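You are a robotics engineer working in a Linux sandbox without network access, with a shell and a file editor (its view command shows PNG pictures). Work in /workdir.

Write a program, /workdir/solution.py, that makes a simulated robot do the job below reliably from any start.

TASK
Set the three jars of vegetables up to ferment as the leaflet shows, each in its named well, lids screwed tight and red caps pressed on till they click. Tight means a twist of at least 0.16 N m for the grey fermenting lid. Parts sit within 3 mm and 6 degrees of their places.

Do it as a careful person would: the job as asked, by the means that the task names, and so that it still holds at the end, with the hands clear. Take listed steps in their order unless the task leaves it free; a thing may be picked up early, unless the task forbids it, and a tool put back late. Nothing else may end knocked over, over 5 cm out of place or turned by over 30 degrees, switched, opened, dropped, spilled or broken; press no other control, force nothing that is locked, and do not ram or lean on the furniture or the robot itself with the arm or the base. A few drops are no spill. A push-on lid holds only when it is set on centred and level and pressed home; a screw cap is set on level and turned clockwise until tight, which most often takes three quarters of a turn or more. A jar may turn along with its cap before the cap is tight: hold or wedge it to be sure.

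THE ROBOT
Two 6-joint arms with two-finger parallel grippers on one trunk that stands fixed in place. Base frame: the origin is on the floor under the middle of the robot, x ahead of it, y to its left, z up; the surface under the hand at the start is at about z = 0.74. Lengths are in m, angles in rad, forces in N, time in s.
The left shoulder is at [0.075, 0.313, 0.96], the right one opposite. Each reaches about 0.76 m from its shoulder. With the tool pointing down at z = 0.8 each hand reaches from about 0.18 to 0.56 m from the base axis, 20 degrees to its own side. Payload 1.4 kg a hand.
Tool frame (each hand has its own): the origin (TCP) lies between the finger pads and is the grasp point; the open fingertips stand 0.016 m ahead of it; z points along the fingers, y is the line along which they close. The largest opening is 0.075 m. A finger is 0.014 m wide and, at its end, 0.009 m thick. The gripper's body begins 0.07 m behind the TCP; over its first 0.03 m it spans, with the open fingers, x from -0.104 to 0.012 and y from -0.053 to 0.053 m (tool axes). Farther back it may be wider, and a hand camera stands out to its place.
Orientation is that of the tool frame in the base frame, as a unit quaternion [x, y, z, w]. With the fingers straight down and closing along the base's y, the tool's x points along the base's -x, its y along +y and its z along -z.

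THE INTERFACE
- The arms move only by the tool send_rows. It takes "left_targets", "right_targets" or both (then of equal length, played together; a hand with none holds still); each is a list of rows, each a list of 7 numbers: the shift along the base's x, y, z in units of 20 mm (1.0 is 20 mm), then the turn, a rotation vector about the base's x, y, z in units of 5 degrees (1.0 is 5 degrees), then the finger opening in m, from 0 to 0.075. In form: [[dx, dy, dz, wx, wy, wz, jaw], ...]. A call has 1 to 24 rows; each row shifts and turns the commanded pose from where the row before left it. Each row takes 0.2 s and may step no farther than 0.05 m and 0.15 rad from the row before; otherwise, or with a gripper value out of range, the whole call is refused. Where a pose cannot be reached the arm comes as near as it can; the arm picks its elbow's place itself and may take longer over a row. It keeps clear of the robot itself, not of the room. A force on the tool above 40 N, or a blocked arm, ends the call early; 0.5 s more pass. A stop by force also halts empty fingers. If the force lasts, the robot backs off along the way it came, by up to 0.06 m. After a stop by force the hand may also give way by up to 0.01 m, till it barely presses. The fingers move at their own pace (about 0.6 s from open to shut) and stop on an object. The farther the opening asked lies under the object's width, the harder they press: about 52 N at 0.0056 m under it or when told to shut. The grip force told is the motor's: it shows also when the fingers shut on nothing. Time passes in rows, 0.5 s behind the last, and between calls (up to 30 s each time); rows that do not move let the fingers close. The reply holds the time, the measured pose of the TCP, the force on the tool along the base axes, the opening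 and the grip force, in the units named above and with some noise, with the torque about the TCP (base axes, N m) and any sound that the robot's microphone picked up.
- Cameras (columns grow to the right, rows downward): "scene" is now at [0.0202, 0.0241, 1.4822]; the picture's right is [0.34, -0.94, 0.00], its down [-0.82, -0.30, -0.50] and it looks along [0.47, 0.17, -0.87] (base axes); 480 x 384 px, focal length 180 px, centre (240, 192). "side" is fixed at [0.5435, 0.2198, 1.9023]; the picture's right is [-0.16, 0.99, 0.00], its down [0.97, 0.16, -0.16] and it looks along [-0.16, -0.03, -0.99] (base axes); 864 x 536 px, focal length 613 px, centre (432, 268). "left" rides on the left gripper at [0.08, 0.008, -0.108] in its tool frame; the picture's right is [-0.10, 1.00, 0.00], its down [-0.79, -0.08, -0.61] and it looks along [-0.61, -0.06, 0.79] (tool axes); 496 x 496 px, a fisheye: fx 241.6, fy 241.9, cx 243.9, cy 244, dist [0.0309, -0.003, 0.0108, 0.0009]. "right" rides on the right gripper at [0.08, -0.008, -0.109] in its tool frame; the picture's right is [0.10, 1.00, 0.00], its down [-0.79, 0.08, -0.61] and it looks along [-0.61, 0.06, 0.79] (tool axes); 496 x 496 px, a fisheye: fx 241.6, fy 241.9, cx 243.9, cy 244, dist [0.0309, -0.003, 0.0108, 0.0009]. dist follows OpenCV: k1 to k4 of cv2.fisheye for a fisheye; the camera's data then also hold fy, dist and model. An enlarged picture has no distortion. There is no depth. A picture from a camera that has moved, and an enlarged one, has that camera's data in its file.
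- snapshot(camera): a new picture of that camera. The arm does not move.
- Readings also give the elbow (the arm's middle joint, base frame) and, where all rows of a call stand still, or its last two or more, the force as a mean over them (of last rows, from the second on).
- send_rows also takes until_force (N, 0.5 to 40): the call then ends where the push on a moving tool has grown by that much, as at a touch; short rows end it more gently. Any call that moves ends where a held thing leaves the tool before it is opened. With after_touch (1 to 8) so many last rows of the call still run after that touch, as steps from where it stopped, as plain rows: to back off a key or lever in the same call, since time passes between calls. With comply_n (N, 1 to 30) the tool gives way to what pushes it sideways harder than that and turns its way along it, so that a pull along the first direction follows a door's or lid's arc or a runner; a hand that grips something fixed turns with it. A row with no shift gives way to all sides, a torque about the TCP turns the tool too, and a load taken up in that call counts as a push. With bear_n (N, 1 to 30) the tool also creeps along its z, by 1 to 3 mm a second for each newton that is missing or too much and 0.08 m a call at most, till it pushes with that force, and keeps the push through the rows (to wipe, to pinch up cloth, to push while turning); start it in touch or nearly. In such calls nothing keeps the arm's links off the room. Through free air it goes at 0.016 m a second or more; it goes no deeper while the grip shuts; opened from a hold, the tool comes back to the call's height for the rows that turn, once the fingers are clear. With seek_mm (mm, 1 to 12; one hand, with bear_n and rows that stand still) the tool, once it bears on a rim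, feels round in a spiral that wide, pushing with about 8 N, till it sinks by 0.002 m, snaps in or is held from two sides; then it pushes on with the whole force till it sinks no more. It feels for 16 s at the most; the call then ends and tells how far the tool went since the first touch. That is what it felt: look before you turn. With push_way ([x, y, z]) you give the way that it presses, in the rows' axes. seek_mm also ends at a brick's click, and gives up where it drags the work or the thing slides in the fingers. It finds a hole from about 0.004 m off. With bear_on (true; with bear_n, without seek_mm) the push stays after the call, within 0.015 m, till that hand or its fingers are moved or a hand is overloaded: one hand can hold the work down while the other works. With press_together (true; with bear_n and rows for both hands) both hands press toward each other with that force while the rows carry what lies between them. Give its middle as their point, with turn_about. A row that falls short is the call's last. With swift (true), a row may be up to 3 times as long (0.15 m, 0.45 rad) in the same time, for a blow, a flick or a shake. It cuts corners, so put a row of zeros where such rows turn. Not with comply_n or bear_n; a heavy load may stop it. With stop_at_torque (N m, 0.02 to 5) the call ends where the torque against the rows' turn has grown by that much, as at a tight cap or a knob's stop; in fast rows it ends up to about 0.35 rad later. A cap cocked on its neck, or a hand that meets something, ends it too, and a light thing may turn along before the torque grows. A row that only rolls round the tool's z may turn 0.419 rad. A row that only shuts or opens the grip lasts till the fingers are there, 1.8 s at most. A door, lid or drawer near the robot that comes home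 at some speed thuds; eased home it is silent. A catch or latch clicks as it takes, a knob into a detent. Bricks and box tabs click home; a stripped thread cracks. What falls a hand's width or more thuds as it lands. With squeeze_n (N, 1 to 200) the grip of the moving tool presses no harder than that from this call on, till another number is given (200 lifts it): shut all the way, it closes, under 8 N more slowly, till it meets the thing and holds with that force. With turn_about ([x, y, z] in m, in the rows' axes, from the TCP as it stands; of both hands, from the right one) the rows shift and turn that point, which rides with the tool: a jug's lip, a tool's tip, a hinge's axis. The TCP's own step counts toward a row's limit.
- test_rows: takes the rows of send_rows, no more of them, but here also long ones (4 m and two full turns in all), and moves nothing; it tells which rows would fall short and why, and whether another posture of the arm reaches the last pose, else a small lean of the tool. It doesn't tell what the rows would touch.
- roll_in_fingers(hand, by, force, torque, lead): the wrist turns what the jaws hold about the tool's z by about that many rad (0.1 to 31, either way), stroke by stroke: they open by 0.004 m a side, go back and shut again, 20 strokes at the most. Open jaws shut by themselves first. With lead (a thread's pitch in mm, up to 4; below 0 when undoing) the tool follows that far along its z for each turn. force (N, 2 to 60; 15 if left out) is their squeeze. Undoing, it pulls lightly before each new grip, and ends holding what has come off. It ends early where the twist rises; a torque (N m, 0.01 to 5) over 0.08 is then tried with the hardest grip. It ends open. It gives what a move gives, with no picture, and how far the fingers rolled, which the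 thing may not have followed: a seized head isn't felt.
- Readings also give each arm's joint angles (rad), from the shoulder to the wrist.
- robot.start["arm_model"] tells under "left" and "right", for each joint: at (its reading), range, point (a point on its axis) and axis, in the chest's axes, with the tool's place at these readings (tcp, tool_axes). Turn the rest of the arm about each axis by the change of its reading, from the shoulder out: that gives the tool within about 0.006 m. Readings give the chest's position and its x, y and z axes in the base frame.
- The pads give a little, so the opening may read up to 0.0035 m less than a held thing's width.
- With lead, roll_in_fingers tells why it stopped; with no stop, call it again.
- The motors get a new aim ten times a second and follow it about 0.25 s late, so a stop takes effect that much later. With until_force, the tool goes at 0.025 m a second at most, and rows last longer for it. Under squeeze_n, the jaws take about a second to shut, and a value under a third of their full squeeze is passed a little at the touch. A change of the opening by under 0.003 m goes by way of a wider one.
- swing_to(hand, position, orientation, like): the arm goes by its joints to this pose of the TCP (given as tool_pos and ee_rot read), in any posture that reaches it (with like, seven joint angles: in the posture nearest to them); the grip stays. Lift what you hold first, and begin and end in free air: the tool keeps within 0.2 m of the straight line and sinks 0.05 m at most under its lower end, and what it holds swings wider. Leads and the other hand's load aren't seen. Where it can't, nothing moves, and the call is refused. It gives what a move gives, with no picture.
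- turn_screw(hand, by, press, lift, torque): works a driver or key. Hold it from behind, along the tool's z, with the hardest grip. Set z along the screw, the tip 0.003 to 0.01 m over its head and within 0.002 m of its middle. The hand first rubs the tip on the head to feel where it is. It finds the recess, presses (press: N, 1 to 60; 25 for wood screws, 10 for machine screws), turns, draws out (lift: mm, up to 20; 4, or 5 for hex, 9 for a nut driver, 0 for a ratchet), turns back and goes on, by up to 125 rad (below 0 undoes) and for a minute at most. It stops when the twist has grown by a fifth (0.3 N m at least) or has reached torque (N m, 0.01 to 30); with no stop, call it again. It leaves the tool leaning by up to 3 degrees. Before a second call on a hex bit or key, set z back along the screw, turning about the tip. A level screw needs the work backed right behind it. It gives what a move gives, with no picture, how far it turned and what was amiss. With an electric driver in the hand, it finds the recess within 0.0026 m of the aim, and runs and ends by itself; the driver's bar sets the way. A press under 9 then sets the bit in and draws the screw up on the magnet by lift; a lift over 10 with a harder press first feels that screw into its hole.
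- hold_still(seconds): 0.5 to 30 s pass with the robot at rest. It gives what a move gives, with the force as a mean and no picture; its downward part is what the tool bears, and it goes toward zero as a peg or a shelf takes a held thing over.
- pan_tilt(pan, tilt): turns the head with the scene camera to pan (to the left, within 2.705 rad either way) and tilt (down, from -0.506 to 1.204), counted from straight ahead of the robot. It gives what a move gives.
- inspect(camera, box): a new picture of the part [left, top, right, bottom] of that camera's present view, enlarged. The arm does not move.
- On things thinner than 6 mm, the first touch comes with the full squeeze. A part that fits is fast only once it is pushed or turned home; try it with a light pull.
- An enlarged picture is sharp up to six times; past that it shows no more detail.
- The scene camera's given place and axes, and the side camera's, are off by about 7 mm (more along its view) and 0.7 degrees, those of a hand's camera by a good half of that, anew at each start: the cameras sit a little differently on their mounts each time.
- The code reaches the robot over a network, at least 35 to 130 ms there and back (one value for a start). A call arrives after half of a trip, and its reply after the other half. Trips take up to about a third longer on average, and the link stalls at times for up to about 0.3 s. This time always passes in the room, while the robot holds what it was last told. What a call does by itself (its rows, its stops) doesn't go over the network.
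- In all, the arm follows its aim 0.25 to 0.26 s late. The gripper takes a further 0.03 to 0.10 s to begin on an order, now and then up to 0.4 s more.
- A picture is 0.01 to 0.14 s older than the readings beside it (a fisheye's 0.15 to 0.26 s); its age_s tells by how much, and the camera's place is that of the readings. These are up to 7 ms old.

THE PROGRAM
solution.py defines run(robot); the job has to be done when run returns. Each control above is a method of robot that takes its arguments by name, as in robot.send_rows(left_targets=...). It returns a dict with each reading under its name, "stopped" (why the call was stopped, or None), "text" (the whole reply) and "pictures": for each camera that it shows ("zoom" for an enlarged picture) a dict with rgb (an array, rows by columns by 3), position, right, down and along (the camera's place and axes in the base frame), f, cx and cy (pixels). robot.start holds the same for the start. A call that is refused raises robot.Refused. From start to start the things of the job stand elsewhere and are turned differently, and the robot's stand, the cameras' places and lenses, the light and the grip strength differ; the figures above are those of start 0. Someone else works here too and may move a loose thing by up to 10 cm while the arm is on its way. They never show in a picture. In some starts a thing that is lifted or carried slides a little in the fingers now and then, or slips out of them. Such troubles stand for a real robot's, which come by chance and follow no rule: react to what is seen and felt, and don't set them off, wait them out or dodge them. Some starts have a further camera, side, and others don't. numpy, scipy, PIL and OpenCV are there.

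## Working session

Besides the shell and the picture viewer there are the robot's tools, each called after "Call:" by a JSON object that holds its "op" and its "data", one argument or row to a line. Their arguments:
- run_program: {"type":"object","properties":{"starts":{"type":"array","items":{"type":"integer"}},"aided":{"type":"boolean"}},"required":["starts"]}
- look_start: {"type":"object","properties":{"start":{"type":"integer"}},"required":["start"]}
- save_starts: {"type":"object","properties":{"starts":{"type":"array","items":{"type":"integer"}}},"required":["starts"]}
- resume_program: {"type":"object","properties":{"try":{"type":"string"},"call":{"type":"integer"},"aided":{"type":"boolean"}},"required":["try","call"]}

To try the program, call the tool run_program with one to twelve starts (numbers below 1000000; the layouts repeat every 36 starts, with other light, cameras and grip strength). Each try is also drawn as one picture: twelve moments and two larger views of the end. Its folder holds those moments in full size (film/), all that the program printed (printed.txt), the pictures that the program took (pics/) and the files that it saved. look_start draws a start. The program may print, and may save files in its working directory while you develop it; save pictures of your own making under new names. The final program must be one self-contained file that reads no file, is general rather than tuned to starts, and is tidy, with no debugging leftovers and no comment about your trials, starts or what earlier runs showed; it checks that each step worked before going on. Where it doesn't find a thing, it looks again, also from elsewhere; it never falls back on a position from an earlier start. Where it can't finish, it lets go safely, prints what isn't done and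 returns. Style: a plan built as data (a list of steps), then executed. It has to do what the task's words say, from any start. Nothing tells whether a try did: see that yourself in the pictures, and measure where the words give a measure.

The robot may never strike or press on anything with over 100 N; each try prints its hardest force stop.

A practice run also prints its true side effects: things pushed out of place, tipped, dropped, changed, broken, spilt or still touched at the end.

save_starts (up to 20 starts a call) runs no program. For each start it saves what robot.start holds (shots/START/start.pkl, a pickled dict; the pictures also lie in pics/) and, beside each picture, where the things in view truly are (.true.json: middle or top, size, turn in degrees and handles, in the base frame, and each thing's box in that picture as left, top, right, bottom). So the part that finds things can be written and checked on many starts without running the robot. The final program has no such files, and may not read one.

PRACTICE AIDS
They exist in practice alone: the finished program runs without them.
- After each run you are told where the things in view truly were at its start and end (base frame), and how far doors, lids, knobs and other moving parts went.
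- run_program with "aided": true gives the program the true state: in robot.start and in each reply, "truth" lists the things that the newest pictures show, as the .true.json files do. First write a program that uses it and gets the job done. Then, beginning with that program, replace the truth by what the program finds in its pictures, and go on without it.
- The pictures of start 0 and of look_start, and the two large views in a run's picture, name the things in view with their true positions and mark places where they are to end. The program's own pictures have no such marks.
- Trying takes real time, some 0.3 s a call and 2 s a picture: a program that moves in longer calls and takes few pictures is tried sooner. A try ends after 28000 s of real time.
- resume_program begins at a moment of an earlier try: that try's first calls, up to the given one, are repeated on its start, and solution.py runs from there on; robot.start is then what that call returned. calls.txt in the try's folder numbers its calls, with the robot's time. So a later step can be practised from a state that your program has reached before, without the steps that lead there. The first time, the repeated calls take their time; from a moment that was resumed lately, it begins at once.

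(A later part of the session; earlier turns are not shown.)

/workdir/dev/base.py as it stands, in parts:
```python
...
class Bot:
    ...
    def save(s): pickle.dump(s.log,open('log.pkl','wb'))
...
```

View /workdir/runs/059_start690/film.png

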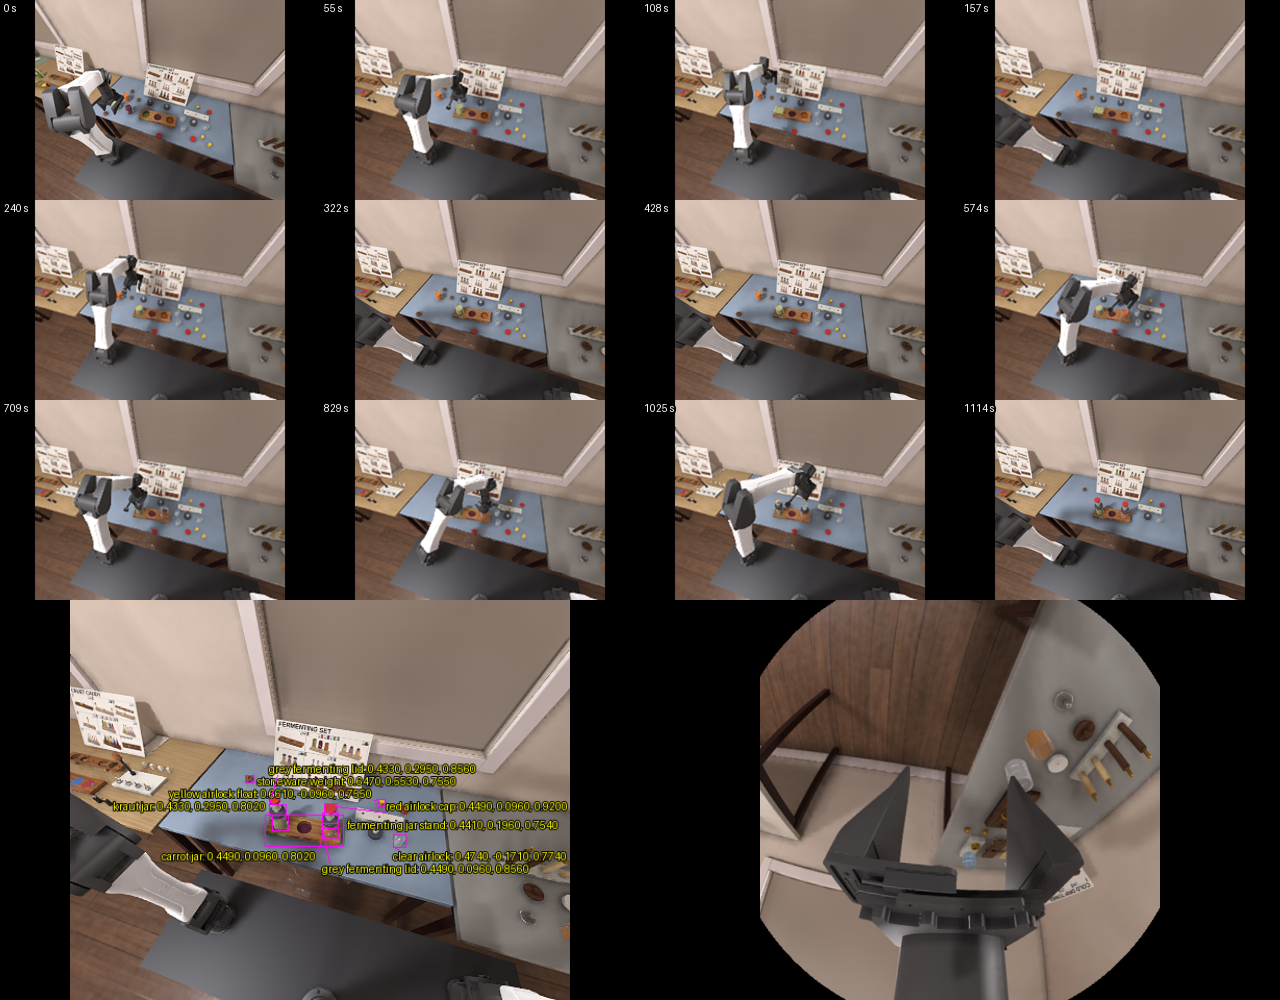

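```bash
cd /workdir; ls dev/src* -d; ls dev/src; wc -l dev/src/*; grep -n "^def \|^class \|    def " solution.py
```

```text
dev/src
dev/src_032
dev/src_033
dev/src_034
dev/src_039
dev/src_040
dev/src_041
dev/src_042
dev/src_043
dev/src_044
dev/src_052
dev/src_053
dev/src_056
dev/src_057
dev/src_before_drag
dev/src_before_handover
00_geometry.py
10_shapes.py
20_view.py
30_belief.py
40_sight.py
50_arm.py
60_planner.py
70_job.py
   164 dev/src/00_geometry.py
   207 dev/src/10_shapes.py
   148 dev/src/20_view.py
   173 dev/src/30_belief.py
   577 dev/src/40_sight.py
   168 dev/src/50_arm.py
   471 dev/src/60_planner.py
   667 dev/src/70_job.py
  2575 total
23:class Trouble(Exception):
27:class Moved(Trouble):
31:class Hindered(Trouble):
37:def unit(v):
41:def pose(place=(0.0, 0.0, 0.0), axes=np.eye(3)):
49:def turn(rotvec):
54:def rotvec_of(axes):
58:def nudge(twist):
63:def spin(angle):
67:def inverse(frame):
72:def carry(frame, points):
80:def adjoint(frame):
86:def lean(frame):
91:def raised(frame, height):
95:def grid(*ranges):
99:def span(half, step):
104:def pointing(heading, tilt):
122:def chain(side, joints):
141:def solve_joints(side, tool):
160:def joint_room(joints):
168:class Lathe:
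179:class Shape:
188:def ring(radius, height, count=12):
192:def block(length, width, height):
231:def lathe_outline(lathe, eye, step):
253:def line_outline(start, end, step):
259:def prism_faces(prism):
267:def prism_outline(prism, eye, step):
279:def behind_cylinder(points, eye, radius, bottom, top):
290:def behind_prism(points, eye, prism):
297:def outline(shape, eye, step):
312:def hidden_by(shape, points, eye):
325:def hull_of(shape):
332:def stances(shape, angles, count=32):
342:def shape_distance(shape, points):
363:def on_finger(corners, opening, way):
367:def finger_outline(opening):
374:def sample(image, pixels):
382:class View:
385:    def __init__(self, picture):
405:    def project(self, points):
415:    def shows(self, points):
418:    def silhouette(self, corners):
426:    def only(self, mask):
432:    def trace(self, frames, rows):
440:    def flow(self, frame, points):
447:    def support(self, pixels, normals, blur):
456:    def edges(self, pixels, normals, reach):
472:def fit_outline(view, frame, draw, twist, prior, reaches):
496:def search_outline(view, frame, rows, prior):
522:class Belief:
527:    def __init__(self):
530:    def add(self, spread):
536:    def loosen(self, part, spread, keep=1.0):
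543:    def spread(self, slopes):
546:    def absorb(self, slopes, information, pull):
554:    def join(self, located, part):
561:def fixed(frame):
565:def shifted(located, frame):
569:def relative(located, base):
574:def spreads(across, up, tilt, twirl=0.0):
579:class Thing:
582:    def __init__(self, belief, kind, colour=None):
590:    def put(self, parent, seat, spread, play, pivot=None):
600:    def locate(self):
605:    def frame(self):
609:    def middle(self):
612:    def is_known(self):
615:    def in_hand(self):
618:    def is_loose(self):
622:class ArmModel:
628:    def __init__(self, belief, side, start):
639:    def read_tool(self, reply):
643:    def follow(self, told_tool):
650:    def levers(self, joints):
656:    def bent(self, joints):
659:    def foot_error(self):
663:    def links_at(self, joints):
669:    def joints_for(self, tool):
677:    def locate(self, joints=None):
685:    def locate_camera(self):
689:    def frame(self):
695:def blueness(tones):
699:class Look:
702:    def __init__(self, view, locate, table_tone):
705:    def local(self, points):
708:    def coloured(self, colour):
717:    def likeness(self, colour, points):
721:    def contrast(self, colour, points):
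731:class Fit:
740:def doubt_in(thing, fit):
745:class Sight:
753:    def __init__(self, robot, belief, arms):
762:    def all(self, kind):
765:    def one(self, kind, colour=None):
768:    def placed(self):
772:    def lose(self, thing):
779:    def inside_table(self, points):
785:    def table_points(self, step, margin=0.0):
790:    def cells(self, across, along, overlap=0.06):
797:    def onto_furniture(self, points):
807:    def take(self, camera, box=None):
832:    def box_round(self, camera, points, least):
842:    def find_table(look):
861:    def unhidden(self, look, points, others):
874:    def is_veiled(look, thing, others):
880:    def visible_outline(self, look, shape, frame, others):
887:    def fit(self, look, thing, frame, prior, others):
903:    def absorb(self, look, seen, slopes, fit, doubt=1.0):
914:    def measure(self, look, thing, placed):
936:    def register(self, look, placed):
958:    def observe(self, look, things):
969:    def scan(self, look, thing, places, stance):
999:    def discover(self, looks, rests, wanted, trials):
1020:    def table_spread(shape, frame, across, twirl):
1024:    def fit_resting(self, look, thing, frame, others):
1029:    def lay(self, thing, frame, across):
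1033:    def adopt(self, look, thing):
1042:    def is_vacant(shape, frame, placed):
1049:    def is_mirage(self, shape, frame):
1054:    def missing(self, kind):
1059:    def unexplained(self, look):
1069:    def promising(looks, thing, places, stance):
1085:    def search(self, looks, kinds, near=None, fallen=False):
1106:    def name_wells(self, looks):
1119:    def gauge_head(self, look):
1126:    def unsettle(self, share):
1136:    def survey(self):
1142:        def zoom(corners):
1169:    def hand_look(self, side, box=None):
1180:    def aim_camera(self, arm):
1192:    def glance(self, side):
1201:    def comb(self, side, middle):
1211:    def close_look(self, side, things, margin):
1219:    def peer(self, side, things, context=(), margin=0.01):
1223:    def follow_slide(self, look, thing):
1229:        def fitted(frame, spread):
1248:    def rests_otherwise(self, side, thing):
1278:class Arm(ArmModel):
1287:    def __init__(self, robot, belief, side):
1295:    def send(self, aims, press=0.0):
1310:    def aim_for(self, joints):
1315:    def grip(self, jaw):
1320:    def slopes(self, joints, point):
1325:    def straining(self, joints, press):
1329:    def paced(self, corners, pace):
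1344:    def drive(self, path, free=True, press=0.0):
1371:    def learn_sag(self, miss, moved, way):
1380:    def travel(self, corners, pace=0.04):
1383:    def line_to(self, tool):
1390:    def glide(self, tool, pace=0.012, free=True):
1394:    def rise(self, height):
1401:    def shift(self, way, point, free=True):
1408:    def settle(self, tool, point, within):
1419:    def bear(self, force, joints):
1423:    def rest(self):
1430:    def felt(self):
1435:    def doubt(self, joints, thing):
1451:def hand_balls(opening):
1458:def room_from_robot(side, points):
1467:class Part:
1491:    def opening(self):
1495:    def hover(self):
1499:    def backed(self, tool, distance):
1503:    def held_at(self, heading, tilt, askew=0.0):
1542:def tilt_and_heading(tool):
1547:def is_far(thing):
1552:class Move:
1562:class Planner:
1568:    def __init__(self, sight):
1571:    def obstacles(self, *but):
1575:    def obstacles_later(self, thing):
1586:    def gaps(self, arm, joints, opening, obstacles, load=None, press=0.0):
1614:    def costs(self, arm, tools, heights, opening, obstacles, fold=0.0, press=0.0, backed=raised):
1636:    def headings(arm, frame, rolls=(0,)):
1643:    def grasps(self, arm, thing, frame, part=None, tilts=None, obstacles=None):
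1656:    def deepened(self, move):
1663:    def fittings(self, arm, thing, base, tilts=None):
1675:    def ease(self, arm, joints, lid):
1681:    def stroke(self, arm, lid):
1695:    def free_spots(self, thing, taker, giver, obstacles, tilt=0.0):
1713:    def relays(self, giver, thing, part, picks, taker, onward=0.0, later=()):
1726:    def takeovers(holding, part):
1735:    def meeting(self, giver, taker):
1754:    def rescue(self, arm, thing):
1761:    def drag(self, arm, thing):
1791:    def drags(self, things):
1797:    def picks(self, thing, obstacles=None):
1808:    def clearings(self, thing):
1818:    def best_move(self, things, base):
1842:    def way_out(self, thing):
1858:    def viewpoint(self, point, arms):
1868:    def route(self, arm, goal, tolerance=0.016):
1881:        def lack(start, end):
1892:        def lifts(end, tool):
1914:class Step:
1922:    def __str__(self):
1926:def make_plan():
1928:    def fit(*kinds):
1935:def fills_grip(arm):
1939:def is_tight(twists):
1943:def seat_on(thing, base):
1948:def is_inside(thing, base):
1954:def distrust_measures(thing):
1960:def in_grip(arm, height):
1965:def tilt_of(arm):
1971:def release_height(arm):
1979:def middle_way(base, well):
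1984:def holding_for(arm, base, grasp):
1986:    def tool(height):
1994:class Worker:
1999:    def __init__(self, robot):
2010:    def park_joints(arm):
2014:    def park(self, arm):
2020:    def go_over(self, arm, aim, thing=None):
2039:    def lost(self):
2042:    def look_at(self, point, arms):
2050:    def take_bearings(self, arm):
2058:    def look_round(self, step=None):
2075:    def check_loose(self, arm, thing):
2096:    def check_base(self, arm, base):
2109:    def find_load(self, arm):
2123:    def lift(self, arm):
2131:    def check_seat(self, arm, thing, base, strict):
2156:    def reach_for(self, move):
2161:        def grasp(height=0.0):
2180:    def pick(self, move):
2185:    def drag(self, move):
2200:    def relocate(self, move):
2214:    def take_up(arm, thing, part):
2230:    def let_go(arm, wider):
2234:    def leave_on(self, thing, base, height):
2240:    def set_on_table(self, arm, place):
2261:    def put_down(self, arm):
2268:        def cost(place):
2275:    def hand_over(self, move):
2286:        def reaching(distance):
2306:    def make_room(self, step):
2318:    def lower_in(self, arm, base, tool):
2342:    def turning(self, arm, angle, level, shift=0.0):
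2350:    def screw_down(self, arm, jar):
2374:    def regrip(self, arm, jar, grasp):
2387:    def centre_jar(self, arm, jar):
2402:    def drive_home(self, arm, base, tool):
2426:    def base_of(self, kind, vegetable):
2430:    def sitting(self, kind, vegetable):
2435:    def fetch(self, step, base):
2454:    def fit(self, step):
2460:        def place():
2489:    def busy_arm(self):
2492:    def free_hand(self, arm):
2508:    def recover(self, tries):
2521:    def is_done(self, step):
2527:    def next_step(self, plan):
2539:    def attempt(self, step):
2555:    def finish(self):
2571:def run(robot):
```

```bash
cd /workdir/runs/059_start690; ls film; python - <<'E'
from PIL import Image, ImageDraw
import glob
names=['pics/006_scene.png','pics/017_zoom.png','pics/018_left.png','pics/021_left.png','pics/023_left.png','pics/024_zoom.png','pics/027_zoom.png','pics/037_left.png','pics/038_zoom.png','pics/045_scene.png']+sorted(glob.glob('film/*'))[:2]
W=480
im=Image.new('RGB',(W*4,W*3))
for i,n in enumerate(names):
    p=Image.open(n).convert('RGB'); p.thumbnail((W,W)); 
    if max(p.size)<W: p=p.resize((W,int(W*p.size[1]/p.size[0])))
    im.paste(p,((i%4)*W,(i//4)*W)); ImageDraw.Draw(im).text(((i%4)*W+3,(i//4)*W+3),n,fill='yellow')
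im.save('/workdir/dev/m690.png')
E
```

```text
00_0s.png
01_55s.png
02_108s.png
03_157s.png
04_240s.png
05_322s.png
06_428s.png
07_574s.png
08_709s.png
09_829s.png
10_1025s.png
11_1114s.png
```

View /workdir/dev/m690.png

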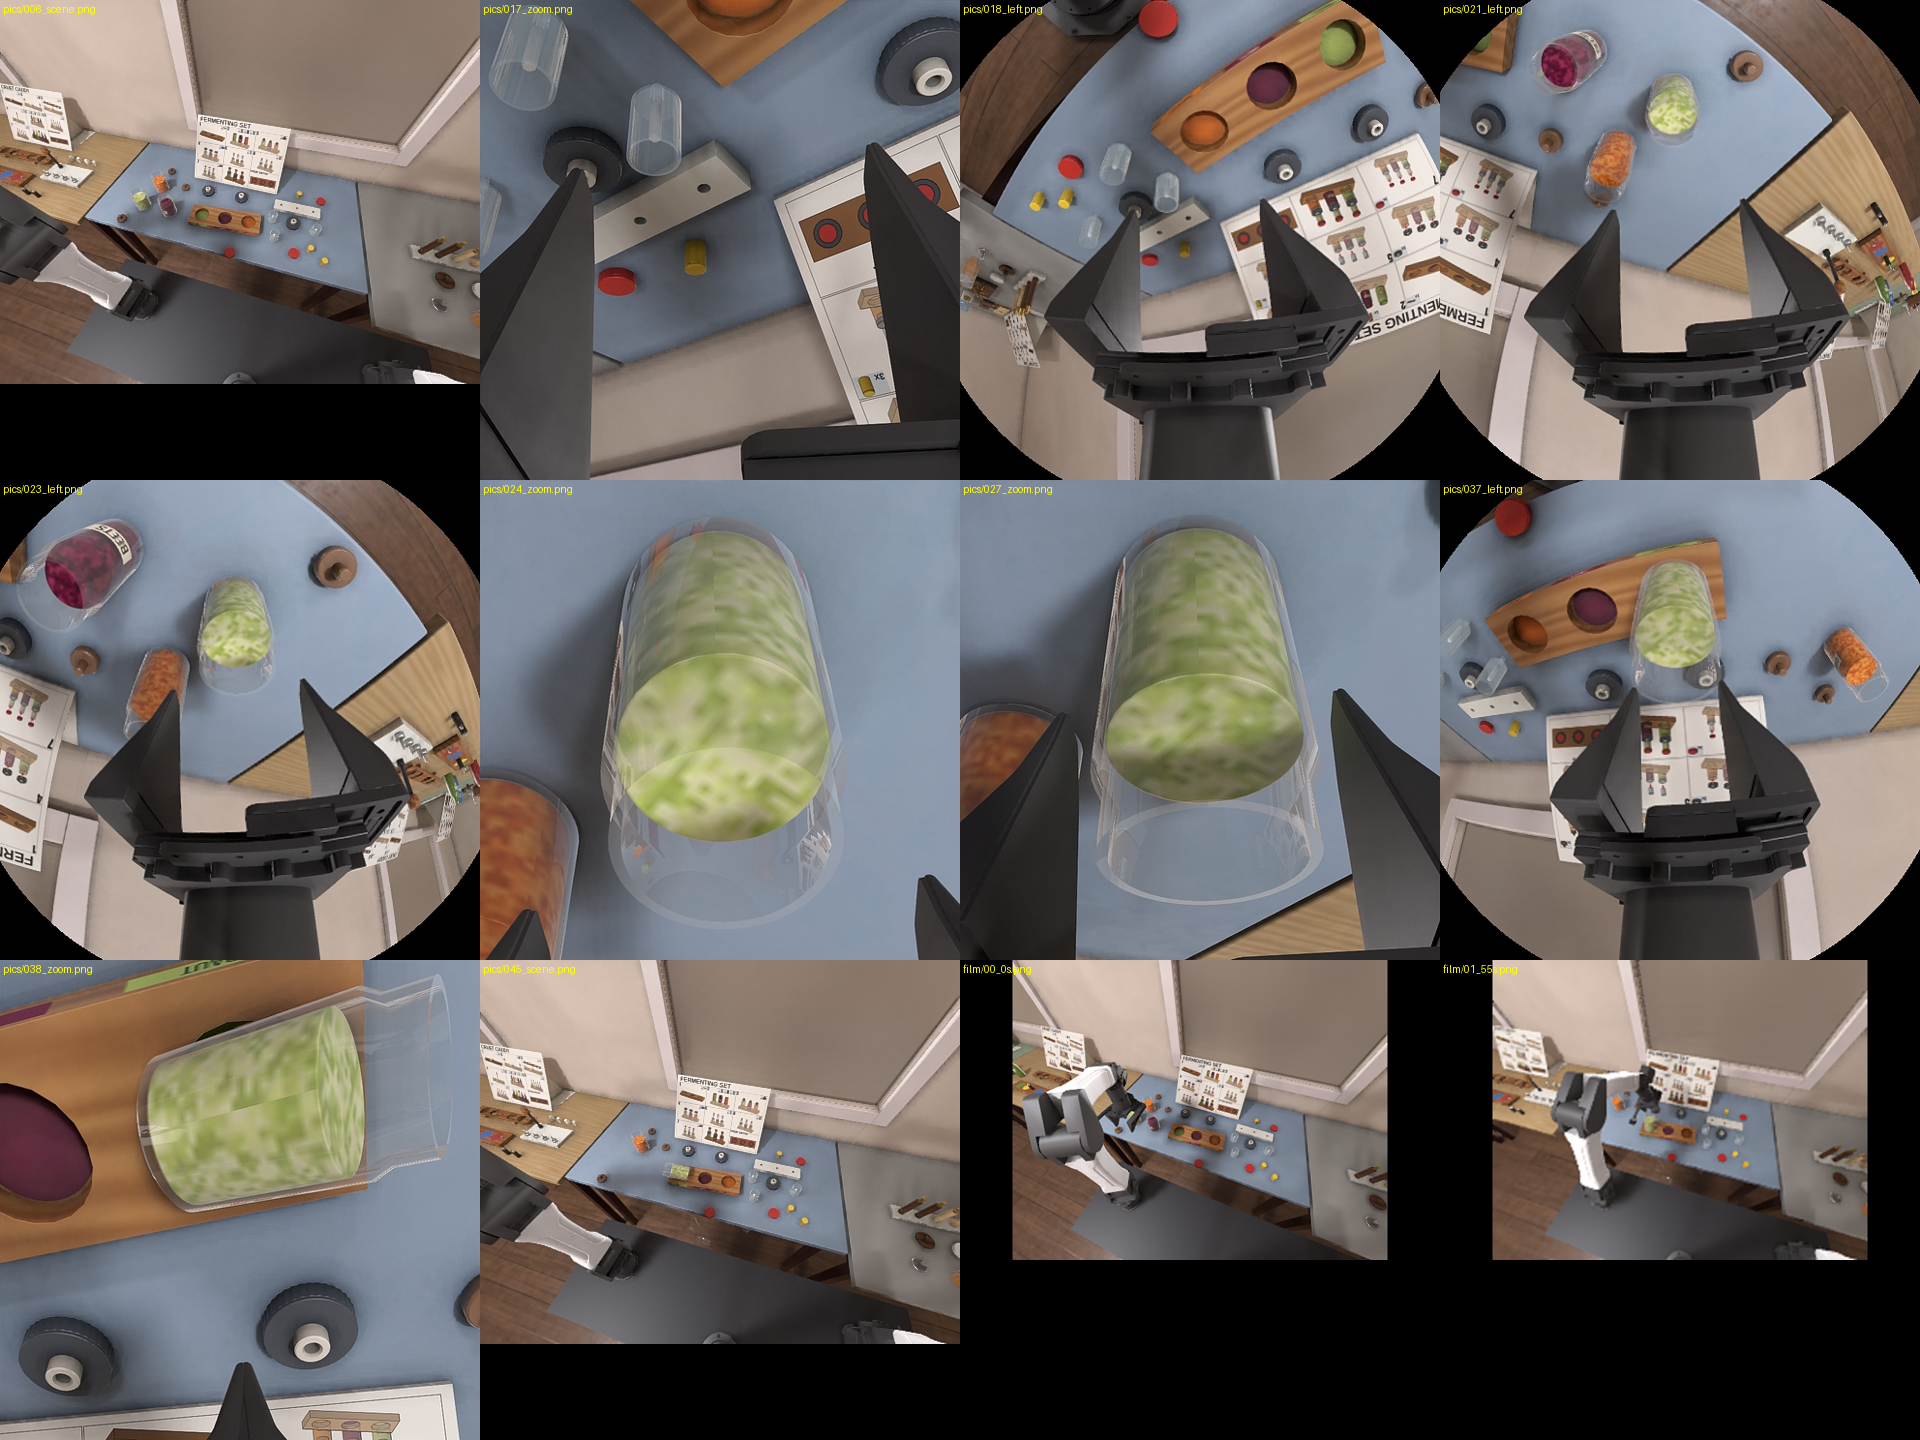

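```bash
cd /workdir; sed -n 1276,1545p solution.py
```

```text
class Arm(ArmModel):
    """Drives one arm, leading each joint by as much as friction and weight hold it back."""

    FRICTION = np.array([0.07, 0.25, 0.1, 0.45, 0.45, 0.45]) * DEG
    STIFFNESS = np.array([300.0, 290.0, 290.0, 12.0, 12.0, 8.0])
    SAG_CHANGE = np.r_[np.array([0.08, 0.15, 0.15, 0.3, 0.25, 0.2]) * DEG, spreads(0.7, 0.7, 0.04, 0.04)]
    AFTER_STOP = np.r_[np.zeros(6), spreads(8, 8, 3, 3)]    # how ill the commanded pose is known then
    JITTER = 0.8 * MM

    def __init__(self, robot, belief, side):
        super().__init__(belief, side, robot.start)
        self.robot, self.reply = robot, robot.start
        self.aim = self.read_tool(robot.start)
        self.sag, self.sag_cov = np.zeros(12), 4 * np.diag(self.SAG_CHANGE ** 2)
        self.jaw, self.held, self.part = WIDE_OPEN, None, None
        self.aim_lost = self.parked = self.clicked = False

    def send(self, aims, press=0.0):
        """Sends the commanded pose through these poses, which press so hard."""
        for first in range(0, len(aims), 24):
            poses = np.concatenate([[self.aim], aims[first:first + 24]])
            turns = rotvec_of(poses[1:, :3, :3] @ np.swapaxes(poses[:-1, :3, :3], 1, 2))
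            rows = np.c_[np.diff(poses[:, :3, 3], axis=0) / 0.02, turns / (5 * DEG), np.full(len(turns), self.jaw)]
            self.reply = self.robot.send_rows(**{self.side + "_targets": rows.round(7).tolist()})
            self.aim, self.opening = poses[-1], self.reply[self.side + "_grip_width"]
            self.follow(self.read_tool(self.reply))
            self.clicked |= any(sound in self.reply["text"].lower() for sound in ("click", "snap"))
            if self.reply["stopped"] or "out of reach" in self.reply["text"]:
                strain = self.straining(self.joints, 0.0 if self.reply["stopped"] else press)
                self.aim, self.aim_lost = self.aim_for(self.joints + strain), True
                raise Hindered(f"the {self.side} arm was stopped: {self.reply['stopped'] or 'out of reach'}")

    def aim_for(self, joints):
        """The pose to command for these joints: they sag, and the tool as a whole stays a little off."""
        joints = np.clip(joints + self.sag[:6], JOINT_LOW - JOINT_SPARE, JOINT_HIGH + JOINT_SPARE)
        return pose(self.sag[6:9]) @ chain(self.side, joints)[2] @ pose(axes=turn(self.sag[9:]))

    def grip(self, jaw):
        self.jaw = float(jaw)
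        self.send([self.aim])
        self.sag_cov += np.diag(self.SAG_CHANGE ** 2) / 2

    def slopes(self, joints, point):
        """How a point of the tool moves, and the tool turns, with each joint: (..., joint, 6)."""
        points, axes, tool = chain(self.side, joints)
        return np.concatenate([np.cross(axes, (tool @ [*point, 1])[..., None, :3] - points), axes], -1)

    def straining(self, joints, press):
        """How far the joints must be led for the hand to press straight down with this force."""
        return -np.asarray(press)[..., None] * self.slopes(joints + self.bent(joints), GRASP_POINT)[..., 2] / self.STIFFNESS

    def paced(self, corners, pace):
        """Joints row by row along these corners, starting and ending gently."""
        if joint_room(np.array(corners)).min() < min(joint_room(self.joints), -0.08):
            raise Hindered(f"the {self.side} arm does not reach")
        corners = np.array([self.joints, *corners])
        fine = np.concatenate([np.linspace(a, b, 12, endpoint=False) for a, b in zip(corners, corners[1:])] + [corners[-1:]])
        shifts = norm(np.diff(chain(self.side, fine)[2][:, :3, 3], axis=0), axis=1)
        rows = np.r_[0, np.cumsum(np.maximum(shifts / pace, abs(np.diff(fine, axis=0)).sum(1) / min(5 * pace, 0.13)))]
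        count = int(np.ceil(rows[-1] + 1.5))
        weights = np.minimum(np.minimum(0.45 * np.arange(1, count + 1), 0.25 * np.arange(count, 0, -1) ** 1.3), 1.0)
        while weights.sum() < rows[-1]:
            weights = np.insert(weights, len(weights) // 2, 1.0)
        marks = np.cumsum(weights) / weights.sum() * rows[-1]
        return np.stack([np.interp(marks, rows, column) for column in fine.T], 1)

    def drive(self, path, free=True, press=0.0):
        """Plays joints row by row, pressing straight down with this force (one, or one for each row).

        In free air, what is left over corrects the later commands.
        """
        path = np.clip(path, JOINT_LOW - JOINT_SPARE / 2, JOINT_HIGH + JOINT_SPARE / 2)
        start, resting, sense, commands = self.joints, self.joints, np.zeros(6), []
        for joints in path:
            ahead = joints - resting
            moves = (abs(ahead) > 0.25 * self.FRICTION) | (ahead * sense > 1e-5)
            sense, resting = np.where(moves, np.sign(ahead), sense), np.where(moves, joints, resting)
            commands.append(resting + self.FRICTION * sense)
        commands = np.array(commands) + self.straining(path, press)
        aimed = solve_joints(self.side, pose(-self.sag[6:9]) @ self.aim @ pose(axes=turn(-self.sag[9:]))) - self.sag[:6]
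        ramp = np.linspace(aimed, commands[0], int(abs(commands[0] - aimed).sum() / 0.14) + 2)[1:]
        self.parked = False
        self.send(self.aim_for(np.r_[ramp, commands[1:], commands[-1:]]), np.mean(press))
        if free and norm((chain(self.side, path[-1])[2] - chain(self.side, self.joints)[2])[:3, 3]) > 0.02 + 0.03 * self.aim_lost:
            if norm(self.felt()[0]) < 10:
                self.aim, self.aim_lost = self.aim_for(self.joints), True
            raise Hindered(f"the {self.side} arm did not get where it should")
        if free and self.aim_lost:
            self.aim, self.aim_lost = self.aim_for(self.joints + self.FRICTION * sense), False
            self.sag_cov += np.diag(self.AFTER_STOP ** 2)
        elif free:
            self.learn_sag(resting - self.joints, sense != 0, norm(resting - start))

    def learn_sag(self, miss, moved, way):
        per_shift, per_turn = np.split(np.linalg.pinv(self.slopes(self.joints, np.zeros(3)).T), 2, axis=1)
        slopes = np.c_[np.eye(6), per_shift, per_turn @ self.aim[:3, :3]]
        noise = per_shift @ per_shift.T * self.JITTER ** 2 + np.diag((0.4 * self.FRICTION + ~moved) ** 2)
        self.sag_cov += np.diag(self.SAG_CHANGE ** 2) * min(0.03 + way, 1.0)
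        gain = self.sag_cov @ slopes.T @ np.linalg.inv(slopes @ self.sag_cov @ slopes.T + noise)
        self.sag += gain @ miss.clip(-0.03, 0.03)
        self.sag_cov -= gain @ slopes @ self.sag_cov

    def travel(self, corners, pace=0.04):
        self.drive(self.paced(corners, pace))

    def line_to(self, tool):
        """Joints along the straight way to a true tool pose."""
        here = self.frame
        shares = np.linspace(0, 1, 5)[1:, None]
        axes = turn(shares * rotvec_of(tool[:3, :3] @ here[:3, :3].T)) @ here[:3, :3]
        return self.joints_for(pose(here[:3, 3] + shares * (tool - here)[:3, 3], axes))

    def glide(self, tool, pace=0.012, free=True):
        """Moves straight to a true tool pose."""
        self.drive(self.paced(self.line_to(tool), pace), free)

    def rise(self, height):
        """Lifts the hand straight up, as far as it reaches."""
        tools = raised(self.frame, np.linspace(height, 0, 8, endpoint=False))
        able = joint_room(self.joints_for(tools)) > -0.03
        if able.any():
            self.glide(tools[able.argmax()])

    def shift(self, way, point, free=True):
        """Shifts a point of the tool a little with the stiff joints alone; the wrist stays put."""
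        slopes = self.slopes(self.joints + self.bent(self.joints), point)[:3, :3]
        step = np.linalg.solve(slopes @ slopes.T + 0.015 ** 2 * np.eye(3), slopes @ way)
        shares = np.linspace(0, 1, int(norm(way) / 0.004) + 2)[1:, None]
        self.drive(self.joints + shares * np.r_[step, 0, 0, 0], free)

    def settle(self, tool, point, within):
        """Corrects until a point of the tool is where this pose would have it; gives what is left."""
        if norm(rotvec_of(tool[:3, :3] @ self.frame[:3, :3].T)) > 1.2 * DEG:
            self.glide(tool)
        for _ in range(3):
            miss = carry(tool - self.frame, point)
            if norm(miss * [1, 1, 0.6]) < within:
                break
            self.shift(miss, point)
        return norm(carry(tool - self.frame, point))

    def bear(self, force, joints):
        """Presses straight down from these joints, at which the hand just touches."""
        self.drive([joints] * 3, False, np.linspace(force / 2, force, 3))

    def rest(self):
        """Takes the strain off a hand whose load touches something."""
        for _ in range(3):
            self.drive([self.joints], False)
            if norm(self.felt()[0]) < 6:
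                break

    def felt(self):
        """The force on the tool and the torque about its grasp point."""
        force = np.array(self.reply[self.side + "_wrist_force"])
        return force, self.reply[self.side + "_torque"] - np.cross(self.frame[:3, :3] @ GRASP_POINT, force)

    def doubt(self, joints, thing):
        """How far off the tool may be at these joints, against a thing."""
        return np.sqrt(np.trace(self.belief.spread(relative(self.locate(joints), thing.locate())[1][:3])))


# ---------------------------------------------------------------------------- planning

# Balls (x, y, z, radius) in mm that fill out a finger, and the rest of the hand with its camera.
FINGER_BALLS = ((3, 3.5, 12.5, 3.5), (-3, 3.5, 12.5, 3.5), (2.5, 4, 3, 4), (-6, 4, 3, 4), (-14, 4, 3, 4), (2, 4.5, -9, 4.5),
                (-11, 4.5, -9, 4.5), (-24, 4.5, -9, 4.5), (0, 7, -22, 7), (-19, 7, -22, 7), (-39, 6, -22, 6), (-3, 10, -36, 10),
                (-25, 10, -36, 10), (-47, 9, -36, 9), (-68, 7, -36, 7), (-7, 15, -52, 15), (-35, 15, -52, 15),
                (-64, 14, -54, 14), (-93, 12, -56, 12))
HAND_BALLS = (*((x, y, -74, 18) for x in (-88, -60, -32, -5) for y in (-38, -13, 13, 38)), (-44, 0, -110, 31), (-44, 0, -140, 31),
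              (-44, 0, -175, 36), (5, 0, -122, 14), (30, 0, -122, 12), (55, 0, -122, 12), (83, 0, -123, 18))


def hand_balls(opening):
    """Centres and radii of the balls that fill out a hand, in its tool frame."""
    fingers, rest = np.array(FINGER_BALLS), np.array(HAND_BALLS) * MM
    centres = np.r_[on_finger(fingers[:, :3], opening, 1), on_finger(fingers[:, :3], opening, -1), rest[:, :3]]
    return centres, np.r_[np.tile(fingers[:, 3] * MM, 2), rest[:, 3]]


def room_from_robot(side, points):
    """Distance from points to the shelf that carries the arms and to the foot of this arm."""
    x, y, z = np.moveaxis(points, -1, 0)
    shelf = np.stack([x - 0.172, abs(y) - 0.44, abs(z - 0.849) - 0.019], -1)
    foot = np.stack([np.hypot(x - ARM_FOOT[side][0], y - ARM_FOOT[side][1]) - 0.068, abs(z - 0.96) - 0.1], -1)
    return np.minimum(*(norm(over.clip(0), axis=-1) + over.max(-1).clip(None, 0) for over in (shelf, foot)))


@dataclass(frozen=True)
class Part:
    """How one kind of part is held and where it goes; heights are in the frame of what it goes onto."""
    kind: str
    onto: str
    width: float          # between the fingers
    grasp: float          # height of the grasp point on the part
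    mouth: float          # where its foot first meets what it goes onto
    release: float        # where its foot is when it is pressed or let go
    seat: float           # where its foot ends up
    leeway: float         # how freely the hand may lean while it fits the part
    press: float          # force that seats it; none if it is let go just over its place
    wider: float          # how far the fingers open to let it go
    play: tuple           # how closely it then sits: across and up in mm, tilt in degrees
    aside: float = 0.01   # how far from its base's axis it may be left
    slack: float = 0.02   # how much wider than the part the fingers come in
    short: float = 0.0    # how far the grasp point stays short of the part's axis
    low: bool = False     # whether it is held by its foot, for the other hand to take it over
    drags: bool = False   # whether it is not held at all, but drawn along under the shut fingertips
    endwise: bool = False  # whether the hand comes at it along the fingers, not from above
    askew: tuple = (0,)   # degrees by which the pads may meet it aslant, turning it as they shut
    rolls: tuple = (0, 14, -14)                # degrees that the hand may come round a part that lies
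    tilts: tuple = tuple(range(-60, 81, 5))    # degrees between the fingers and its axis

    @property
    def opening(self):
        return 0.0 if self.drags else min(self.width + self.slack, WIDE_OPEN)

    @property
    def hover(self):
        """How far over its grasp the open hand is clear of the part."""
        return np.clip(SHAPES[self.kind].height - self.grasp, 0.016, 0.031 if self.low or self.endwise else None) + 0.024

    def backed(self, tool, distance):
        """A grasping pose, drawn back the way that the hand comes."""
        return tool @ raised(np.eye(4), -distance) if self.endwise else raised(tool, distance)

    def held_at(self, heading, tilt, askew=0.0):
        """The tool's pose in the frame of the part that it holds."""
        axes = turn(np.multiply.outer(askew, [1, 0, 0])) @ pointing(0.0, tilt)
        return spin(heading) @ pose([-self.short, 0, self.grasp], axes) @ pose(-GRASP_POINT)


PARTS = {part.kind: part for part in (
    Part("jar", "well", 0.0573, 0.062, 0.0177, 0.0, 0.0, 40 * DEG, 4.0, 0.015, (1.2, 0.3, 0.2)),
    Part("weight", "jar", 0.0137, 0.025, 0.105, 0.076, 0.072, 20 * DEG, 0.0, 0.005, (1.0, 1.0, 1.0), 0.0013),
    Part("lid", "jar", 0.0594, 0.009, 0.105, 0.095, 0.092, 15 * DEG, 8.0, 0.015, (0.4, 1.0, 0.4)),
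    Part("airlock", "lid", 0.0338, 0.054, 0.028, 0.015, 0.013, 18 * DEG, 15.0, 0.015, (0.5, 1.5, 1.0)),
    Part("float", "airlock", 0.021, 0.026, 0.068, 0.050, 0.025, 30 * DEG, 0.0, 0.008, (1.5, 1.0, 1.0), 0.003),
    Part("cap", "airlock", 0.0408, 0.0085, 0.068, 0.061, 0.059, 20 * DEG, 20.0, 0.015, (0.5, 1.5, 1.0)))}
# At the end of its reach, the arm takes a part high up and with the very tips, just to bring it nearer.
FAR_GRIPS = [replace(PARTS[kind], **{"short": 0.005, "tilts": tuple(np.arange(40, 81, 1.5)), **grip}) for kind, grip in (
    ("jar", {"grasp": 0.078}), ("weight", {}), ("lid", {"width": 0.022, "grasp": 0.024}), ("float", {}), ("cap", {}),
    ("airlock", {"grasp": 0.067, "short": 0.006, "tilts": tuple(np.arange(50, 76, 0.75))}),
    ("airlock", {"grasp": 0.052, "short": -0.005, "slack": 0.03, "askew": (36, -36)}))]
# If the part lies, the arm takes it by the nearer end.
FOOT_FIRST, TOP_FIRST = tuple(range(110, 161, 3)), tuple(range(-70, -19, 3))
END_GRIPS = [replace(PARTS[kind], **{"endwise": True, "slack": 0.05, "askew": (0, 15, -15, 30, -30), **grip}) for kind, grip in (
    ("airlock", {"tilts": FOOT_FIRST, "grasp": 0.005, "width": 0.008, "slack": 0.015, "rolls": tuple(range(-48, 49, 12))}),
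    ("airlock", {"tilts": TOP_FIRST, "grasp": 0.058}),
    ("float", {"tilts": FOOT_FIRST, "grasp": 0.012}), ("float", {"tilts": TOP_FIRST, "grasp": 0.018}))]
# Beyond that, it presses on a low part this far short of its axis and this high, and draws it along.
DRAG_POINTS = {"weight": (0.013, 0.0113), "lid": (0.021, 0.0153), "float": (0.0, 0.03), "cap": (0.011, 0.012)}
DRAG_PRESS = 3.0
LOW_GRIPS = {kind: replace(PARTS[kind], low=True, slack=0.013, tilts=(*range(-175, -69, 7), *range(70, 176, 7)), **grip)
             for kind, grip in (("jar", {"grasp": 0.03}), ("weight", {"width": 0.041, "grasp": 0.005}), ("lid", {"grasp": 0.007}),
                                ("airlock", {"grasp": 0.028}), ("float", {"grasp": 0.007}), ("cap", {"grasp": 0.0035}))}
HAND = Shape(0.0, bodies=((45, -30, 17), (112, -215, -30)))
WINDOW_FRAME = 0.028   # how far it may stand out over the table's far edge
STANDOFF = 0.09        # from where a hand reaches for what the other one holds
THREAD_PITCH, TURN_STEP = 0.003, 0.09
TIGHT_TWIST = 0.3      # as read, with the wrist's own friction in it
WEDGING_PRESS = 30.0   # keeps a jar from turning with its lid
BEST_TILT = 14 * DEG


def tilt_and_heading(tool):
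    """What pointing() would need to give these tool axes."""
    return np.arctan2(-tool[2, 0], -tool[2, 2]), np.arctan2(-tool[0, 1], tool[1, 1])
```

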